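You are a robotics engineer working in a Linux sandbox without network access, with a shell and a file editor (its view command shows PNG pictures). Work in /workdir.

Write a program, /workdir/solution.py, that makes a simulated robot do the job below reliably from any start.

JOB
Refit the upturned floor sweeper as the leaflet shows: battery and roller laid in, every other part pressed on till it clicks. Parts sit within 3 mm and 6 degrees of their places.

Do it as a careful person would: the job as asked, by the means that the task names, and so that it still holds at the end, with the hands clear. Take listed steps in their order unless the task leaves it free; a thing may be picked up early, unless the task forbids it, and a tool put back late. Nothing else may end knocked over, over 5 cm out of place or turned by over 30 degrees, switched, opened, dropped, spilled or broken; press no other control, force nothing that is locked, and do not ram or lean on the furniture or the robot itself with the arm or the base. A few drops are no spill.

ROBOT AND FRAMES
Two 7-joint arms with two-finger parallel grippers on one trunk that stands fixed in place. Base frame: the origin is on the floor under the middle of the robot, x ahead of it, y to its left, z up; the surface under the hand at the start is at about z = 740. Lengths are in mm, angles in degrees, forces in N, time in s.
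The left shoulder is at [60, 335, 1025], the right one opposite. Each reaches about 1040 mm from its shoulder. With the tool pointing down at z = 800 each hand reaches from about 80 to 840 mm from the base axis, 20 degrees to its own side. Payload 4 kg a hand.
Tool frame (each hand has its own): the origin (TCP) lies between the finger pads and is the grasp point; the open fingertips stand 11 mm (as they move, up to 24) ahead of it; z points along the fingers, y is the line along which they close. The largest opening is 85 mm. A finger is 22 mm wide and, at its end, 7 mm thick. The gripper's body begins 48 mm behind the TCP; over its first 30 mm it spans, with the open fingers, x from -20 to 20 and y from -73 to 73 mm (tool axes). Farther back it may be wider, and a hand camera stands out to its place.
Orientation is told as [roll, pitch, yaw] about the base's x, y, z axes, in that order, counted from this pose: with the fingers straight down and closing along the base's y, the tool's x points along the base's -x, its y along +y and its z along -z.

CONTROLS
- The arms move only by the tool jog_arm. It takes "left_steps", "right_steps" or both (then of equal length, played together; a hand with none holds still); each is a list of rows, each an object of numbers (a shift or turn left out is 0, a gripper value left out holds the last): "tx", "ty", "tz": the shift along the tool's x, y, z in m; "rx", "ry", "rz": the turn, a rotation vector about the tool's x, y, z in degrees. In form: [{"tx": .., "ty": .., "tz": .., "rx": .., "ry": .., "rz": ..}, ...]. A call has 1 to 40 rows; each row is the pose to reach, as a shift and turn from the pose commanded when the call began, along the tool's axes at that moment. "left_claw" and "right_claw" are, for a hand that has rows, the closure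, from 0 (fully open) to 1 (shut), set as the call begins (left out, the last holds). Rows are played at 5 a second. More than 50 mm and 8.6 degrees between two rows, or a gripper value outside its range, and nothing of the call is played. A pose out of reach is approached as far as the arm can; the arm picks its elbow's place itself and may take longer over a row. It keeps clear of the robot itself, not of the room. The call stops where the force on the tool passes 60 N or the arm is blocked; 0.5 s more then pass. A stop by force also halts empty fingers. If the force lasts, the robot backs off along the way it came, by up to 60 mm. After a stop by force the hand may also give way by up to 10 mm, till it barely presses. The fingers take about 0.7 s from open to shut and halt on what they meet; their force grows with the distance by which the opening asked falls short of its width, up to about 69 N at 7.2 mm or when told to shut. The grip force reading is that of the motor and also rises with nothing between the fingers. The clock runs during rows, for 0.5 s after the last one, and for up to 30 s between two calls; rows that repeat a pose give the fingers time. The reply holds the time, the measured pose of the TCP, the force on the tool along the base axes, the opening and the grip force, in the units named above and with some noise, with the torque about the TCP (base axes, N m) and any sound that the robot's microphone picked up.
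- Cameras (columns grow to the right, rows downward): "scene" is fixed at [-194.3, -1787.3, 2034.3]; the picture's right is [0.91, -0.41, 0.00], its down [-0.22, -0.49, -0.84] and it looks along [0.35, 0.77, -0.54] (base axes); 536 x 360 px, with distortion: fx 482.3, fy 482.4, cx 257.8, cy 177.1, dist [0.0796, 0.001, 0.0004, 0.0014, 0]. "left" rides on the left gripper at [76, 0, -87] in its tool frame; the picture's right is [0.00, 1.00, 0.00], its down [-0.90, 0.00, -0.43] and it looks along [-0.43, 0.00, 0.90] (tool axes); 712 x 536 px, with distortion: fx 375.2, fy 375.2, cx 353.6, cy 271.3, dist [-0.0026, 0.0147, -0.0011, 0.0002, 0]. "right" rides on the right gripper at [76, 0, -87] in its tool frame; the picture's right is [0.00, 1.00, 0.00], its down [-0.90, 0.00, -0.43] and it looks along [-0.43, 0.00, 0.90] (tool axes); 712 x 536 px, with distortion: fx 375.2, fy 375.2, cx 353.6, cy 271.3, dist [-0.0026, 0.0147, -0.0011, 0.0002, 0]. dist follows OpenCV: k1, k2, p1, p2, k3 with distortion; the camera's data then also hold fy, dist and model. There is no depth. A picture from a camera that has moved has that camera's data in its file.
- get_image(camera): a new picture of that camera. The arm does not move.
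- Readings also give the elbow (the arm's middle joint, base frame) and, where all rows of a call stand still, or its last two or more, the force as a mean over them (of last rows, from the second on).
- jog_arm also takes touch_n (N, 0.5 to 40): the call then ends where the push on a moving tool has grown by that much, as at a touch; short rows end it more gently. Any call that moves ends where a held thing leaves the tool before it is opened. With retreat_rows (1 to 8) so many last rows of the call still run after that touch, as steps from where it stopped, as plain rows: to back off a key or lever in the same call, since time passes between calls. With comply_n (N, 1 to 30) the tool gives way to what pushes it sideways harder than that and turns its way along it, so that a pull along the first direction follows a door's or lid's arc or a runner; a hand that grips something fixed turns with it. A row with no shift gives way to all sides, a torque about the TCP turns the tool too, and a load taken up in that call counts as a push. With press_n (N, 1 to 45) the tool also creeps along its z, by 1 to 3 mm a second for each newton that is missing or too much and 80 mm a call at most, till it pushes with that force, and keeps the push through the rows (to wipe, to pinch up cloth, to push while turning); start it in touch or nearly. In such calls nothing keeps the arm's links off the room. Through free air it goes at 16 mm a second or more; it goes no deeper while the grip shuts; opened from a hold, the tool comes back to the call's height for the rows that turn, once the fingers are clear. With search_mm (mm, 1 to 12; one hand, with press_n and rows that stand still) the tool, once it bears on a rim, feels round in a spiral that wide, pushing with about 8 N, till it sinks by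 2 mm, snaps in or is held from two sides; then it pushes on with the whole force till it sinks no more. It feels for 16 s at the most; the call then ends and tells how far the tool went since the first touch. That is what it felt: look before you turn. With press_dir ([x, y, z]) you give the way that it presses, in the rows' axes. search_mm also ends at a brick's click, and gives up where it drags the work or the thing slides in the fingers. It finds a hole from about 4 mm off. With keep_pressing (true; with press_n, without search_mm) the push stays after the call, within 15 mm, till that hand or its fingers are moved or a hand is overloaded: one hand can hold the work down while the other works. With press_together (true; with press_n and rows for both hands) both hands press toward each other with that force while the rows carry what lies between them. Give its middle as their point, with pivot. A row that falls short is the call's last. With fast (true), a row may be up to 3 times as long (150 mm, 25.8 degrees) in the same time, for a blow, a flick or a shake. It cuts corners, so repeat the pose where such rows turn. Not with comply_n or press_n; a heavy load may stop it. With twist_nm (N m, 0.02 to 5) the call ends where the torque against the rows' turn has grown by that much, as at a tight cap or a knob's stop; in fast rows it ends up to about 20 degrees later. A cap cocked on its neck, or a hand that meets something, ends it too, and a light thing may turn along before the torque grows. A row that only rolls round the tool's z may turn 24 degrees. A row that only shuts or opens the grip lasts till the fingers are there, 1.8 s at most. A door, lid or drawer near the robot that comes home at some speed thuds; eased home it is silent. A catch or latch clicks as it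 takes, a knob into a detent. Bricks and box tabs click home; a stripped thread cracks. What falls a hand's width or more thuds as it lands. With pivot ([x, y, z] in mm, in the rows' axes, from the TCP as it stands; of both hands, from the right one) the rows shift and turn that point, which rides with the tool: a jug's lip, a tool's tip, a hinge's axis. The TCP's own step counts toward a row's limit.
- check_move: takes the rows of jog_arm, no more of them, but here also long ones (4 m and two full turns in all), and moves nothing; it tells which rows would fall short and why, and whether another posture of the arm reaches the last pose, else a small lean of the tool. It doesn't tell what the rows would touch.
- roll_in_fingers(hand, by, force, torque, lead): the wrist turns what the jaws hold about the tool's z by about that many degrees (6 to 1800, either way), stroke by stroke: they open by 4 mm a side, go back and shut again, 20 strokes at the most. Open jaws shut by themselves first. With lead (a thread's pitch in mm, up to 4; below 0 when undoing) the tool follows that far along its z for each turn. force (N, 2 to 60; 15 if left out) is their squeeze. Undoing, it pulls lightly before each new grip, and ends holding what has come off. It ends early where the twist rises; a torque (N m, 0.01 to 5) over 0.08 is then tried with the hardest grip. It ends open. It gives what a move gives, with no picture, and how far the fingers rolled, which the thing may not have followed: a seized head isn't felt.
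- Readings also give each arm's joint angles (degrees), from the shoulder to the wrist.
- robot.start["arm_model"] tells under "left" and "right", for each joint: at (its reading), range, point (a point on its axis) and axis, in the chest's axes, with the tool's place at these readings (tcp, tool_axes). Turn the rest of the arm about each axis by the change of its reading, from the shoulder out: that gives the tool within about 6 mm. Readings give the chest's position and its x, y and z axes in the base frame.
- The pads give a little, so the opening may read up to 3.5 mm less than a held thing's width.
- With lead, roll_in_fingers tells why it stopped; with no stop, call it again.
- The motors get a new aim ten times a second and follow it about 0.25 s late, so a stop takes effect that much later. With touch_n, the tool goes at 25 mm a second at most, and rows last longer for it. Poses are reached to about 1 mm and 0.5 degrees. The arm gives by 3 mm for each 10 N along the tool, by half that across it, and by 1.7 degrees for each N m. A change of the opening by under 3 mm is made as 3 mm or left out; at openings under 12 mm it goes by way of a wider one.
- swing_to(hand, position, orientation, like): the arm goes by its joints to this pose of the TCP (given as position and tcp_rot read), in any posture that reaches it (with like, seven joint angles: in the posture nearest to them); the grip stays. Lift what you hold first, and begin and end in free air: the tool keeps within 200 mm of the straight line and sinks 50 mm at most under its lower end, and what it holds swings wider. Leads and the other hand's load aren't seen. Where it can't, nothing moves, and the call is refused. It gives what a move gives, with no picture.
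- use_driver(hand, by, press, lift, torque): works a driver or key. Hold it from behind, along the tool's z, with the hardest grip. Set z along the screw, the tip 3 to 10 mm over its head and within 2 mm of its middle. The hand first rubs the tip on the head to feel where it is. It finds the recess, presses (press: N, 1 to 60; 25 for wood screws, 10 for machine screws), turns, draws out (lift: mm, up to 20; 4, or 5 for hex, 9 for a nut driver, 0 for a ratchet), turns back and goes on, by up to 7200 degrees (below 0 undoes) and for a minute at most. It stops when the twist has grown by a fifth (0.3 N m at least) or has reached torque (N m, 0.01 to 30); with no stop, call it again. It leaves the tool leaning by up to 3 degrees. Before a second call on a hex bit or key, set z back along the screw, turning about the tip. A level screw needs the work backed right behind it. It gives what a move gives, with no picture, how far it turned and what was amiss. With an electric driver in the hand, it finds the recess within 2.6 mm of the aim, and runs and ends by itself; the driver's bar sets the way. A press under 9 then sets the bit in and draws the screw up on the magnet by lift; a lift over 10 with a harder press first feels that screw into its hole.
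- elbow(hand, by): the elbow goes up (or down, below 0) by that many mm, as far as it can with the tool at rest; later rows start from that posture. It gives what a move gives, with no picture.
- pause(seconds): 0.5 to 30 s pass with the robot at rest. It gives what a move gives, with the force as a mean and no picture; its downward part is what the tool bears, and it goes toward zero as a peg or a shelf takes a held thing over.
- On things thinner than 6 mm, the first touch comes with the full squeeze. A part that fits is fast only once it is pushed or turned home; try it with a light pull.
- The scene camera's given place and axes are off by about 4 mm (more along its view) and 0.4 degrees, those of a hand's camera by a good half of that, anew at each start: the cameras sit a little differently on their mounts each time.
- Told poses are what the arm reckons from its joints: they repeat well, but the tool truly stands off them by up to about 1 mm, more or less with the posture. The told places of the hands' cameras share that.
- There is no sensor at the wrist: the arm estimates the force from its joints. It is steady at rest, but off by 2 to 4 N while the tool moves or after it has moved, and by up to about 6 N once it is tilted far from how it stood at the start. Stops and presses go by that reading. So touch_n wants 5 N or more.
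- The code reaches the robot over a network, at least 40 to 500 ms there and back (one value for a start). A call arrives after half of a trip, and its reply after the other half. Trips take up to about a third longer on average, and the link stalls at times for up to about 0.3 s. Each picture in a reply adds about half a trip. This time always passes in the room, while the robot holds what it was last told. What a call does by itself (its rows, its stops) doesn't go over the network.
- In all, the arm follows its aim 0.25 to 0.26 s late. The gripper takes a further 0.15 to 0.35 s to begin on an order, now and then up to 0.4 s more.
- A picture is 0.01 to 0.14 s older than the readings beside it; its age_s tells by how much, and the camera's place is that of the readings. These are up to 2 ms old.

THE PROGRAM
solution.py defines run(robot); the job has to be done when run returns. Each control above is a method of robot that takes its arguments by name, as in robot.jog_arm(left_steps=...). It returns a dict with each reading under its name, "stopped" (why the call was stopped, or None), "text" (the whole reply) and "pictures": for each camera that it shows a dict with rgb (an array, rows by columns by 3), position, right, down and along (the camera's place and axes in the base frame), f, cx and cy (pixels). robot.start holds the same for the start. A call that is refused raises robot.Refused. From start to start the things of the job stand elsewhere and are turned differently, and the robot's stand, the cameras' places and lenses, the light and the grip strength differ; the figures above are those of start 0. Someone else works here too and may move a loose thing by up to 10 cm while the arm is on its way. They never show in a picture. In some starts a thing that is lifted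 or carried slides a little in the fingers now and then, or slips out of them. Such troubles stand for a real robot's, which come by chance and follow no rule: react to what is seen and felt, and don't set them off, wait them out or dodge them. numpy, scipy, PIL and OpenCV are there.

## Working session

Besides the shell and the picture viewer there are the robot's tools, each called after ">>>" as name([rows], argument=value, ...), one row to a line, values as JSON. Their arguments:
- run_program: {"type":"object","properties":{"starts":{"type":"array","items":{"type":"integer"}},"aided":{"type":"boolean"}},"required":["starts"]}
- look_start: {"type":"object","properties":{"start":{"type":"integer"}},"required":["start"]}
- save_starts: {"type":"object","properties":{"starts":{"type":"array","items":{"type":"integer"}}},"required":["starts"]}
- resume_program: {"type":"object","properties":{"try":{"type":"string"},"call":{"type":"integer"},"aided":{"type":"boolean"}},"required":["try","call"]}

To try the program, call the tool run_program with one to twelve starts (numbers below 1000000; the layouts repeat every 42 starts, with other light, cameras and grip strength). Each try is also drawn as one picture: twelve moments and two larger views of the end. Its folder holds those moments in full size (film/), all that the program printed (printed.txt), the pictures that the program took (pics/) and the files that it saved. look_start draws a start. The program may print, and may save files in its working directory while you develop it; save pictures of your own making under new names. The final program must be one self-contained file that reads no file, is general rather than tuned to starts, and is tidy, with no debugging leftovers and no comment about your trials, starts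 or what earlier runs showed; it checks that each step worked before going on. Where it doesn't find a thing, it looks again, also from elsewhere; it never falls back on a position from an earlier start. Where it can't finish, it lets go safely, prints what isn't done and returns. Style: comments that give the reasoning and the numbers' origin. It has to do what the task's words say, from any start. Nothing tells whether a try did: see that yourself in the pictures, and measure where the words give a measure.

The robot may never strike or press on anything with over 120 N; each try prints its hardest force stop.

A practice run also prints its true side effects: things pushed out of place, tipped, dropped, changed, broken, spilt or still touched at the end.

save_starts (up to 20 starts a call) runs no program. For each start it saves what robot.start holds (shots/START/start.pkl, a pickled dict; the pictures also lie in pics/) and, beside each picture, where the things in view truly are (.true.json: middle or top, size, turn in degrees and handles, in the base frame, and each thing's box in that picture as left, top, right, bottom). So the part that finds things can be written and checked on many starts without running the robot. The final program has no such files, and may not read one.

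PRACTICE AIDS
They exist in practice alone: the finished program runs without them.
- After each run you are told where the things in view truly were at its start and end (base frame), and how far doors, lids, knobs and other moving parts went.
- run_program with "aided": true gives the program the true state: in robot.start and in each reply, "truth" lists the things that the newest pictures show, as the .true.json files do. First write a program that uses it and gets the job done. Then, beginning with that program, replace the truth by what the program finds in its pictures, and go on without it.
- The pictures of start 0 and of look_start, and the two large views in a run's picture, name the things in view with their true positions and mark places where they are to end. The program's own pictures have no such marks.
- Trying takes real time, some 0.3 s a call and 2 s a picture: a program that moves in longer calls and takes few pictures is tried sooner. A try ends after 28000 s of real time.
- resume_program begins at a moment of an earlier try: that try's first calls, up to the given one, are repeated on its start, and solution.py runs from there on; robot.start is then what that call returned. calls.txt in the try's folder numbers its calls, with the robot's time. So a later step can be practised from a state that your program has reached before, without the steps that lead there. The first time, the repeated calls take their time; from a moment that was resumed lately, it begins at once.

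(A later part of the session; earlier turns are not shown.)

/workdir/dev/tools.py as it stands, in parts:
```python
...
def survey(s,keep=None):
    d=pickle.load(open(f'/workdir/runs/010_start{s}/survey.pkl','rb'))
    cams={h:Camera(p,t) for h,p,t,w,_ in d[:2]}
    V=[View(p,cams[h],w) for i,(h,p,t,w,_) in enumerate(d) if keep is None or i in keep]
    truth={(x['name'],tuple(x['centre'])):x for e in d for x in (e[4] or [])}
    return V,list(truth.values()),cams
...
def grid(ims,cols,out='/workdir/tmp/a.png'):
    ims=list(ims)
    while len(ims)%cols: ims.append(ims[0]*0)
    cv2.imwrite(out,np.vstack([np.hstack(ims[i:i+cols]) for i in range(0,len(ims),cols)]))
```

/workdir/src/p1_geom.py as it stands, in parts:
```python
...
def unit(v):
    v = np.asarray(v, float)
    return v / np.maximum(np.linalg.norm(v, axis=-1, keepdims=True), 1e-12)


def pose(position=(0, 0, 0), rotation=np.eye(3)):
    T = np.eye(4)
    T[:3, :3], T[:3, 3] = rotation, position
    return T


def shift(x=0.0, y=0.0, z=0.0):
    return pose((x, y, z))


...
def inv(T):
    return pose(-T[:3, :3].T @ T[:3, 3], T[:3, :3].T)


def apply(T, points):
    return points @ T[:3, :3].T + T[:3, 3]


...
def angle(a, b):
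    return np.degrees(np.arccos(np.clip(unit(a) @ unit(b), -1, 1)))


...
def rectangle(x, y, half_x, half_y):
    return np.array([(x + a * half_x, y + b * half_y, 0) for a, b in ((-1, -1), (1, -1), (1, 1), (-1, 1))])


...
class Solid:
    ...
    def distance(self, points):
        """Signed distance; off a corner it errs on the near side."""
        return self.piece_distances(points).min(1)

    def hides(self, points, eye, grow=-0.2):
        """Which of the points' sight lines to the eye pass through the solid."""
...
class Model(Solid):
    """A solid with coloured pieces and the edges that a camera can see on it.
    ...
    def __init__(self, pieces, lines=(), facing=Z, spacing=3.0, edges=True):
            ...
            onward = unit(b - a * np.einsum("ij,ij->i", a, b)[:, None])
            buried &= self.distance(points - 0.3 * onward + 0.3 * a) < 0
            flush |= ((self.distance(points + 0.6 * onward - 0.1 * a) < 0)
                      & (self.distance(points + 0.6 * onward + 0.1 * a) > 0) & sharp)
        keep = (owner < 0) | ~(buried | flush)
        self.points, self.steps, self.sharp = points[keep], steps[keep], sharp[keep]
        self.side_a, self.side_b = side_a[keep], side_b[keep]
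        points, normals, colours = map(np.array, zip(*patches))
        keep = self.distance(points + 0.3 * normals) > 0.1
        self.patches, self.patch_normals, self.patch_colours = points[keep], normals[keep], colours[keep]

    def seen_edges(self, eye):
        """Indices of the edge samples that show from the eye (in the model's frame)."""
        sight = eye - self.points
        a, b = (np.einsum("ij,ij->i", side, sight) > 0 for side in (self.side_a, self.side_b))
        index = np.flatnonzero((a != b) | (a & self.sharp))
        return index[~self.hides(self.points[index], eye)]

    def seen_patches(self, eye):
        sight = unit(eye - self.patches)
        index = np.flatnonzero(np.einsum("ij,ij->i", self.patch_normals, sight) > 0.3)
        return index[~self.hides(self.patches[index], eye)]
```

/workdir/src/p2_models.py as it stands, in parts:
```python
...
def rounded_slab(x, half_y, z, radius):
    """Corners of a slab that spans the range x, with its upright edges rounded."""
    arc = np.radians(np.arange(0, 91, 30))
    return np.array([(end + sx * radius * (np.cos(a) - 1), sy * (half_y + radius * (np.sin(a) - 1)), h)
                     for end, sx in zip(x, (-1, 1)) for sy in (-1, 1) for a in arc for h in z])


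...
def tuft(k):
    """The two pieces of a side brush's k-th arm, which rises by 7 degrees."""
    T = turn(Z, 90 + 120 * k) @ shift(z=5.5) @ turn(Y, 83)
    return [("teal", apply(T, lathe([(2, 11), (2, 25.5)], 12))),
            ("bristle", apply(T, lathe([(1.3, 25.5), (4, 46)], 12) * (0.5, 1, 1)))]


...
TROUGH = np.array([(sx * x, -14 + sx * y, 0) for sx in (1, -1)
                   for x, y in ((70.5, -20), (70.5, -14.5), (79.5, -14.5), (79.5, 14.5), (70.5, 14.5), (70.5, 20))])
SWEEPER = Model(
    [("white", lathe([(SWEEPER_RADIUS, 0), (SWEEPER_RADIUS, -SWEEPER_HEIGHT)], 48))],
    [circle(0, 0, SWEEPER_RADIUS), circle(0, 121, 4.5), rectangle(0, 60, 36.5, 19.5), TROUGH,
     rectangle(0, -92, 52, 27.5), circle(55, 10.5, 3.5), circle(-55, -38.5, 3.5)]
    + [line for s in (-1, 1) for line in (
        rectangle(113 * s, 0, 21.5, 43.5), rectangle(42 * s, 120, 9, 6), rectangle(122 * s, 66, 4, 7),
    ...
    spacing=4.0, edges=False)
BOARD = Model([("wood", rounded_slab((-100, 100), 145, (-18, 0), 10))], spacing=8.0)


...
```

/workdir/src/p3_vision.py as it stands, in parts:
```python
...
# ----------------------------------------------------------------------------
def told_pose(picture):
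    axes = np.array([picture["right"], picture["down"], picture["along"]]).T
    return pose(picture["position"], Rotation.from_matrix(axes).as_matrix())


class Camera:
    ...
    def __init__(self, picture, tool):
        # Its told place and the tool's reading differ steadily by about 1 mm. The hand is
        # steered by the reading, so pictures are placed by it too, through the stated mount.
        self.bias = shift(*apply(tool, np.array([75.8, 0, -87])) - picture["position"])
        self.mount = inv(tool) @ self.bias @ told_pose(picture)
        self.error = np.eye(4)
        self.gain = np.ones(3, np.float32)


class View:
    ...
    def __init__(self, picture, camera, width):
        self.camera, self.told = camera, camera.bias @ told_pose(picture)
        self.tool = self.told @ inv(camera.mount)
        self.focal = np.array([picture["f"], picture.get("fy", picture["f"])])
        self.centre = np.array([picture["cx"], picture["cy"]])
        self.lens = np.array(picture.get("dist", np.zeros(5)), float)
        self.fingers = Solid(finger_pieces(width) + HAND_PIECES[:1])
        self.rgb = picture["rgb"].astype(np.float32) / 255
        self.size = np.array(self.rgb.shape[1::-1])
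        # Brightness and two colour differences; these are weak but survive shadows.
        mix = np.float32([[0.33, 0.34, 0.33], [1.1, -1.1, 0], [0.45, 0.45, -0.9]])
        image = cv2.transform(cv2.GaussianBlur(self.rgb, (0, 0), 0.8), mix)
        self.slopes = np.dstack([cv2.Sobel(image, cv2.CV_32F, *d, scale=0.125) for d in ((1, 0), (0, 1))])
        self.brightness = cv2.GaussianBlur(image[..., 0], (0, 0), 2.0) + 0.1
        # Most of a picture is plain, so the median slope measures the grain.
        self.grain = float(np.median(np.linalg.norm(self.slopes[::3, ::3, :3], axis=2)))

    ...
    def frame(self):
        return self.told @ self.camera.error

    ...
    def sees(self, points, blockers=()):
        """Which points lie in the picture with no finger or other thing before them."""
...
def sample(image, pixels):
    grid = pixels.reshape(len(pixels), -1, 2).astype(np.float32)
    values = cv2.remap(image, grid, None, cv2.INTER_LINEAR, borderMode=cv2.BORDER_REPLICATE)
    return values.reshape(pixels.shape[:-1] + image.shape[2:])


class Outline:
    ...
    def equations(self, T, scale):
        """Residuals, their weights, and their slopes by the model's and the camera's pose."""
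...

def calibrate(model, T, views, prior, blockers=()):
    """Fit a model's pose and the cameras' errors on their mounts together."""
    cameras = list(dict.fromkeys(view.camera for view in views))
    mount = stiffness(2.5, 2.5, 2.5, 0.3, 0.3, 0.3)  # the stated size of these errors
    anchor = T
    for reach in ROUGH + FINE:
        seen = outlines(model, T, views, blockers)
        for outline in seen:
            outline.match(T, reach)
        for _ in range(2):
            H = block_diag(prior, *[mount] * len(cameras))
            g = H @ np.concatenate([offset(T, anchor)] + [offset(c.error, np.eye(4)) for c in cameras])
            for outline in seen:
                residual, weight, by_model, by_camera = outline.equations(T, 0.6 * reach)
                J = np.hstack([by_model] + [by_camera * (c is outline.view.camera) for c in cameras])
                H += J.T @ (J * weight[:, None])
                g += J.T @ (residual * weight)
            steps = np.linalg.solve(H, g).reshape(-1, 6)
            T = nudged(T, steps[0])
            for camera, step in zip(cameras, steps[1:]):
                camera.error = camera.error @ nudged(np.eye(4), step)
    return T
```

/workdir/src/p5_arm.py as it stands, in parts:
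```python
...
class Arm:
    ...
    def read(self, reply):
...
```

```bash
cd /workdir && python - <<'E'
s=open('src/p2_models.py').read()
s=s.replace('"dark"','"grey"').replace('"steel"','"grey"').replace('("bristle",','("",')
s=s.replace('''BOARD = Model([("wood", rounded_slab((-100, 100), 145, (-18, 0), 10))], spacing=8.0)
''','''WELLS = [(rectangle(0, 60, 36.5, 19.5), 42), (TROUGH, 16), (rectangle(0, -14, 70.5, 20), 29),
         (rectangle(113, 0, 21.5, 43.5), 35), (rectangle(-113, 0, 21.5, 43.5), 35)]  # outline, depth
BOARD = Model([("wood", rounded_slab((-100, 100), 145, (0, 18), 10))], spacing=8.0)
LEAFLET = Model([("white", np.array([(x, y, z) for x in (-210, 210) for y, z in ((-96, 0), (96, 0), (0, 265))]))], spacing=8.0)
TABLE = 740.0
''')
open('src/p2_models.py','w').write(s)
s=open('src/p3_vision.py').read()
s=s.replace('''        self.gain = np.ones(3, np.float32)
''','''        self.white = np.ones(3, np.float32)

    def balance(self, views):
        """The brightest broad area in pictures of the table is the sweeper's white floor."""
        pixels = np.vstack([view.rgb[::6, ::6].reshape(-1, 3) for view in views if view.camera is self])
        low, high = np.percentile(pixels.min(1), [93, 98])
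        self.white = np.median(pixels[(pixels.min(1) >= low) & (pixels.min(1) <= high)], axis=0)
''')
s=s.replace('''        # Brightness and two colour differences; these are weak but survive shadows.
        mix = np.float32([[0.33, 0.34, 0.33], [1.1, -1.1, 0], [0.45, 0.45, -0.9]])
        image = cv2.transform(cv2.GaussianBlur(self.rgb, (0, 0), 0.8), mix)
        self.slopes = np.dstack([cv2.Sobel(image, cv2.CV_32F, *d, scale=0.125) for d in ((1, 0), (0, 1))])
        self.brightness = cv2.GaussianBlur(image[..., 0], (0, 0), 2.0) + 0.1
''','''        self.slopes, self.brightness = slopes_of(self.rgb)
''')
s=s.replace('''def told_pose(picture):''','''# Shades of each colour, measured on the things under varied light and glare: the means, then
# the spreads, of log(red / green), log(blue / green) and log(brightness / white).
SHADES = {
    "blue": [(-0.14, 0.17, -0.22, 0.08, 0.06, 0.20), (-0.46, 0.34, -0.50, 0.10, 0.05, 0.25)],
    "teal": [(-0.46, -0.01, -0.30, 0.15, 0.03, 0.20), (-0.42, -0.07, -0.65, 0.15, 0.06, 0.30)],
    "orange": [(0.40, -0.67, -0.40, 0.05, 0.11, 0.14), (0.51, -0.87, -0.70, 0.06, 0.10, 0.25)],
    "grey": [(0.00, 0.00, -0.70, 0.025, 0.025, 0.32), (0.07, -0.09, -1.30, 0.06, 0.07, 0.40)],
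    "white": [(0.00, 0.00, 0.00, 0.025, 0.025, 0.10), (0.01, -0.01, -0.15, 0.03, 0.03, 0.14)],
    "wood": [(0.11, -0.19, -0.11, 0.025, 0.04, 0.12), (0.16, -0.30, -0.45, 0.035, 0.06, 0.30)],
    "mat": [(-0.08, -0.10, -0.52, 0.025, 0.028, 0.16), (-0.08, -0.14, -1.00, 0.05, 0.05, 0.45)],
}
COLOURS = list(SHADES)


def colour_chances(rgb, white):
    """For each pixel, the chance of each of COLOURS."""
    rgb = rgb / white + 0.02
    features = np.log([rgb[..., 0] / rgb[..., 1], rgb[..., 2] / rgb[..., 1], rgb.mean(-1)])
    likely = [sum((1 + sum(((f - m) / s) ** 2 for f, m, s in zip(features, shade[:3], shade[3:])) / 6) ** -4.5
                  / float(np.prod(shade[3:])) for shade in shades) for shades in SHADES.values()]  # Student's t
    return np.stack(likely, -1) / (sum(likely) + 0.1)[..., None]


def slopes_of(rgb):
    """Slopes of brightness and two colour differences, and the brightness to judge them by."""
    mix = np.float32([[0.33, 0.34, 0.33], [1.1, -1.1, 0], [0.45, 0.45, -0.9]])
    image = cv2.transform(cv2.GaussianBlur(rgb, (0, 0), 0.8), mix)
    return (np.dstack([cv2.Sobel(image, cv2.CV_32F, *d, scale=0.125) for d in ((1, 0), (0, 1))]),
            cv2.GaussianBlur(image[..., 0], (0, 0), 2.0) + 0.1)


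def told_pose(picture):''')
s=s.replace('''def calibrate(model,''','''def colour_support(model, T, views, blockers=()):
    """How well the model's visible surface has its own colours in the pictures, from 0 to 1."""
    chances = [0.0]
    for view in views:
        index = model.seen_patches(apply(inv(T), view.frame[:3, 3]))[::3]
        index = index[view.sees(apply(T, model.patches[index]), blockers)]
        if len(index):
            seen = colour_chances(sample(view.rgb, view.pixels(apply(T, model.patches[index]))), view.camera.white)
            chances += [row[COLOURS.index(colour)] for row, colour in zip(seen, model.patch_colours[index])]
    return np.mean(chances)


def calibrate(model,''')
open('src/p3_vision.py','w').write(s)
s=open('src/p1_geom.py').read()
s=s.replace("keep = self.distance(points + 0.3 * normals) > 0.1\n","keep = (self.distance(points + 0.3 * normals) > 0.1) & (colours != \"\")\n")
open('src/p1_geom.py','w').write(s)
E
cat > src/p4_search.py <<'E'


# ----------------------------------------------------------------------------
# The table's relief, and the search for a thing on it in any pose.
# ----------------------------------------------------------------------------
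def disk(radius):
    return cv2.getStructuringElement(cv2.MORPH_ELLIPSE, (2 * radius + 1,) * 2)


class Terrain:
    """The height of the table and of the given things on it, on a 1 mm grid."""

    CORNER, SHAPE = np.array([100, -900]), (1100, 1800)

    def __init__(self, things=()):
        self.height = np.full(self.SHAPE, TABLE, np.float32)
        self.grown = {}
        for model, T in sorted(things, key=lambda thing: thing[0] is not SWEEPER):
            for hull in model.hulls:
                self.add(ConvexHull(apply(T, hull.points[hull.vertices])))
            for outline, depth in WELLS if model is SWEEPER else ():
                corners = 16 * (apply(T, outline)[:, :2] - self.CORNER)[:, ::-1]
                cv2.fillPoly(self.height, [corners.round().astype(np.int32)], T[2, 3] - depth, shift=4)

    def add(self, hull):
        low = (hull.min_bound[:2] - self.CORNER).astype(int).clip(0, self.SHAPE)
        high = (hull.max_bound[:2] - self.CORNER + 2).astype(int).clip(0, self.SHAPE)
        if (high <= low).any():
            return
        x, y = np.ogrid[low[0]:high[0], low[1]:high[1]]
        inside = np.zeros(high - low, np.uint8)
        outline = cv2.convexHull((16 * (hull.points[:, :2] - self.CORNER - low))[:, ::-1].round().astype(np.int32))
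        cv2.fillConvexPoly(inside, outline, 1, shift=4)
        top = np.full(high - low, hull.max_bound[2])
        for a, b, c, d in np.unique(hull.equations[hull.equations[:, 2] > 0.1].round(4), axis=0):
            top = np.minimum(top, -(a * (x + self.CORNER[0]) + b * (y + self.CORNER[1]) + d) / c)
        patch = self.height[low[0]:high[0], low[1]:high[1]]
        np.maximum(patch, top, out=patch, where=inside > 0)

    def under(self, points, radius=0):
        """The greatest height within the radius of each point."""
        if radius not in self.grown:
            self.grown[radius] = cv2.dilate(self.height, disk(radius))
        x, y = ((points[..., k] - (self.CORNER[k] - 0.5)).astype(int).clip(0, self.SHAPE[k] - 1) for k in (0, 1))
        return self.grown[radius][x, y]


SPREAD, PIXELS = 1.4, 420  # a plan view reaches 54 degrees from straight down, at 2.5 mm a pixel from 380 mm


def plan_view(view):
    """A picture's features as a camera in its place would see them looking straight down.

    The channels are a weight and, times that, the edges' strength as a vector at twice
    their direction's angle, and the chances of the colours.
    """
    def rays(count):
        u = (np.arange(count) + 0.5) * 2 * SPREAD / count - SPREAD
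        return np.dstack([*np.meshgrid(u, u, indexing="ij"), -np.ones((count, count))])

    def resized(image, count):
        return cv2.resize(np.float32(image), (count, count),
                          interpolation=cv2.INTER_AREA if count < len(image) else cv2.INTER_LINEAR)

    coarse = rays(140)
    points = view.frame[:3, 3] + 300 * coarse.reshape(-1, 3)
    seen = cv2.erode(view.sees(points).reshape(140, 140).astype(np.uint8), disk(1))
    weight = resized(seen / (coarse ** 2).sum(2) ** 2, PIXELS)  # slanting sights count less
    rgb = sample(view.rgb, resized(view.pixels(points).reshape(140, 140, 2), 2 * PIXELS))
    slopes, brightness = slopes_of(rgb)
    doubled = -((slopes[..., 3:] + 1j * slopes[..., :3]) ** 2).sum(2)
    contrast = (np.sqrt(abs(doubled)) - 1.5 * view.grain).clip(0) / brightness
    edges = doubled / (abs(doubled) + 1e-12) * contrast / (contrast + 0.02)
    channels = np.dstack([np.ones_like(weight), resized(np.dstack([edges.real, edges.imag]), PIXELS),
                          colour_chances(resized(rgb, PIXELS), view.camera.white)])
    return np.float32(channels * weight[..., None])


class Evidence:
    """The mean of what several pictures show at each point of a box over the table.

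    Where a surface really is, the pictures agree; above and below it they blur each other.
    """

    STEP = np.float32([3, 3, 6])

    def __init__(self, views, low, high):
        self.views, self.low = views, np.float32(low)
        self.shape = ((np.array(high) - low) / self.STEP).astype(int) + 1
        sums = np.zeros((self.shape[2], *self.shape[:2], 3 + len(COLOURS)), np.float32)
        for view in views:
            plan, eye = plan_view(view), view.frame[:3, 3]
            for layer, z in zip(sums, low[2] + self.STEP[2] * np.arange(self.shape[2])):
                scale = PIXELS / 2 / SPREAD / max(eye[2] - z, 20)
                x, y = (self.low[:2] - eye[:2]) * scale + PIXELS / 2 - 0.5
                layer += cv2.warpAffine(plan, np.array([[self.STEP[1] * scale, 0, y], [0, self.STEP[0] * scale, x]]),
                                        layer.shape[1::-1], flags=cv2.INTER_LINEAR | cv2.WARP_INVERSE_MAP)
        self.means = (sums[..., 1:] / (sums[..., :1] + 0.2)).transpose(3, 1, 2, 0).copy()
        self.edges, self.colours = self.means[0] + 1j * self.means[1], self.means[2:]

    def cells(self, points):
        x, y, z = (((points[..., k] - self.low[k]) / self.STEP[k] + 0.5).astype(np.int32).clip(0, self.shape[k] - 1)
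                   for k in range(3))
        return (x * self.shape[1] + y) * self.shape[2] + z


class Template:
    """What a model in one attitude looks like from above: edges, colours, and a rim without them."""

    def __init__(self, model, attitude, generator, ceiling):
        self.frame = attitude @ shift(*-model.middle)
        self.foot = apply(self.frame, model.corners)[:, 2].min()
        eye = 5000 * attitude[2, :3]
        count = int(np.clip(model.radius / 2, 35, 90))

        def some(index, points):
            index = index[apply(self.frame, points[index])[:, 2] < self.foot + ceiling]
            return generator.choice(index, count, replace=len(index) < count)

        edges = model.seen_edges(eye)
        steps = model.steps @ attitude[:3, :3].T
        edges = some(edges[abs(unit(steps[edges])[:, 2]) < 0.95], model.points)
        patches = some(model.seen_patches(eye), model.patches)
        rim = np.repeat(model.points[edges], 12, 0)
        rim += 6 * unit(generator.normal(size=rim.shape) * (1, 1, 0)) @ attitude[:3, :3]
        rim = rim[some(np.flatnonzero(~model.hides(rim - eye, eye, 4.0)), rim)]
        nearest = np.linalg.norm(rim[:, None] - model.patches[patches], axis=2).argmin(1)
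        self.points = np.float32(apply(self.frame, np.vstack([model.points[edges], model.patches[patches], rim])))
        self.turns = np.exp(-2j * np.arctan2(steps[edges, 1], steps[edges, 0])).astype(np.complex64)
        colours = np.array([COLOURS.index(colour) for colour in model.patch_colours[patches]])
        self.colours, self.count = np.r_[colours, colours[nearest]], count

    def poses(self, states):
        """A state is a place, a lean (a rotation vector about x and y) and a yaw."""
        lean = Rotation.from_rotvec(states[:, 3:] * (1, 1, 0)) * Rotation.from_rotvec(states[:, 3:] * Z)
        return np.float32(lean.as_matrix()), np.float32(states[:, :3])

    def scores(self, states, evidence):
        rotations, places = self.poses(states)
        cells = evidence.cells((rotations.reshape(-1, 3) @ self.points.T).reshape(len(states), 3, -1).swapaxes(1, 2)
                               + places[:, None])
        edges = (evidence.edges.take(cells[:, :self.count]) @ self.turns * np.exp(-2j * states[:, 5])).real
        colours = evidence.colours.take(cells[:, self.count:] + self.colours * evidence.edges.size)
        return (2 * edges + colours @ np.repeat([1.0, -0.6], self.count)) / self.count


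def guesses(model, attitude, evidence, terrain, generator, lean):
    """Likely poses of a model near one attitude, bred from random ones: (score, pose) pairs."""
    template = Template(model, attitude, generator, evidence.shape[2] * evidence.STEP[2] - 10)
    count = 20000
    states = generator.normal(size=(count, 6)) * (0, 0, 3, lean, lean, 0)
    states[:, 5] = generator.uniform(-np.pi, np.pi, count)
    # Each first guess lays one of the model's patches on a spot that has the model's main colour.
    chance = evidence.colours[np.bincount(template.colours).argmax()].max(2).astype(float) ** 3 + 1e-6
    spots = np.transpose(np.unravel_index(generator.choice(chance.size, count, p=chance.ravel() / chance.sum()), chance.shape))
    spots = evidence.low[:2] + spots * evidence.STEP[:2]
    patches = template.points[template.count + generator.integers(template.count, size=count)]
    states[:, :2] = spots - np.einsum("nij,nj->ni", template.poses(states)[0], patches)[:, :2]
    ground = np.where(generator.random(count) < 0.5, terrain.under(states, 12), terrain.under(spots))
    sunk = -model.corners[:, 2].min() * (lean > 0 and attitude[2, 2] > 0.99)  # a peg may stand in a hole
    states[:, 2] += ground - template.foot - max(sunk, 0) * generator.integers(2, size=count)
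    twist = min(8 / model.radius, 0.3)
    for size in (1.0, 0.8, 0.6, 0.4, 0.3, 0.2, None):
        scores = template.scores(states, evidence)
        order = np.argsort(-scores)[:4000]
        # Only the best of each place and yaw lives on, which keeps the guesses varied.
        niches = np.round(states[order][:, [0, 1, 5]] / (30, 30, 0.5)) @ (1, 1e2, 1e4)
        order = order[np.sort(np.unique(niches, return_index=True)[1])[:120 if size else 12]]
        states = states[order]
        if size:
            children = np.repeat(states, 24, 0)
            children += size * generator.normal(size=children.shape) * (6, 6, 5, *[twist * (lean > 0)] * 2, twist)
            states = np.vstack([states, children])
    return [(score, pose(place, rotation) @ template.frame)
            for score, rotation, place in zip(scores[order], *template.poses(states))]
E
cat > dev/t12.py <<'E'
exec(open('/workdir/dev/tools.py').read())
V,truth,cams=survey(int(sys.argv[1]))
for c in cams.values(): c.balance(V)
t=time.time(); E=Evidence(V,(300,-720,734),(1020,720,824)); print(time.time()-t,E.shape)
pal=np.array([[255,80,0],[200,220,0],[0,130,255],[255,0,255],[255,255,255],[70,110,140],[0,80,0]])
ims=[]
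for k in(1,5,13):
    ims.append(np.einsum('cxy,ck->xyk',E.colours[...,k],pal).clip(0,255).astype(np.uint8)[::-1,::-1])
    e=E.edges[...,k]; ims.append(cv2.cvtColor(np.dstack([(np.angle(e)%(2*np.pi))*90/np.pi,0*abs(e)+255,(abs(e)*400).clip(0,255)]).astype(np.uint8),cv2.COLOR_HSV2BGR)[::-1,::-1])
grid([cv2.resize(i,None,fx=1.6,fy=1.6) for i in ims],2)
E
python dev/t12.py 13
```

```text
1.8319056034088135 [241 481  16]
```

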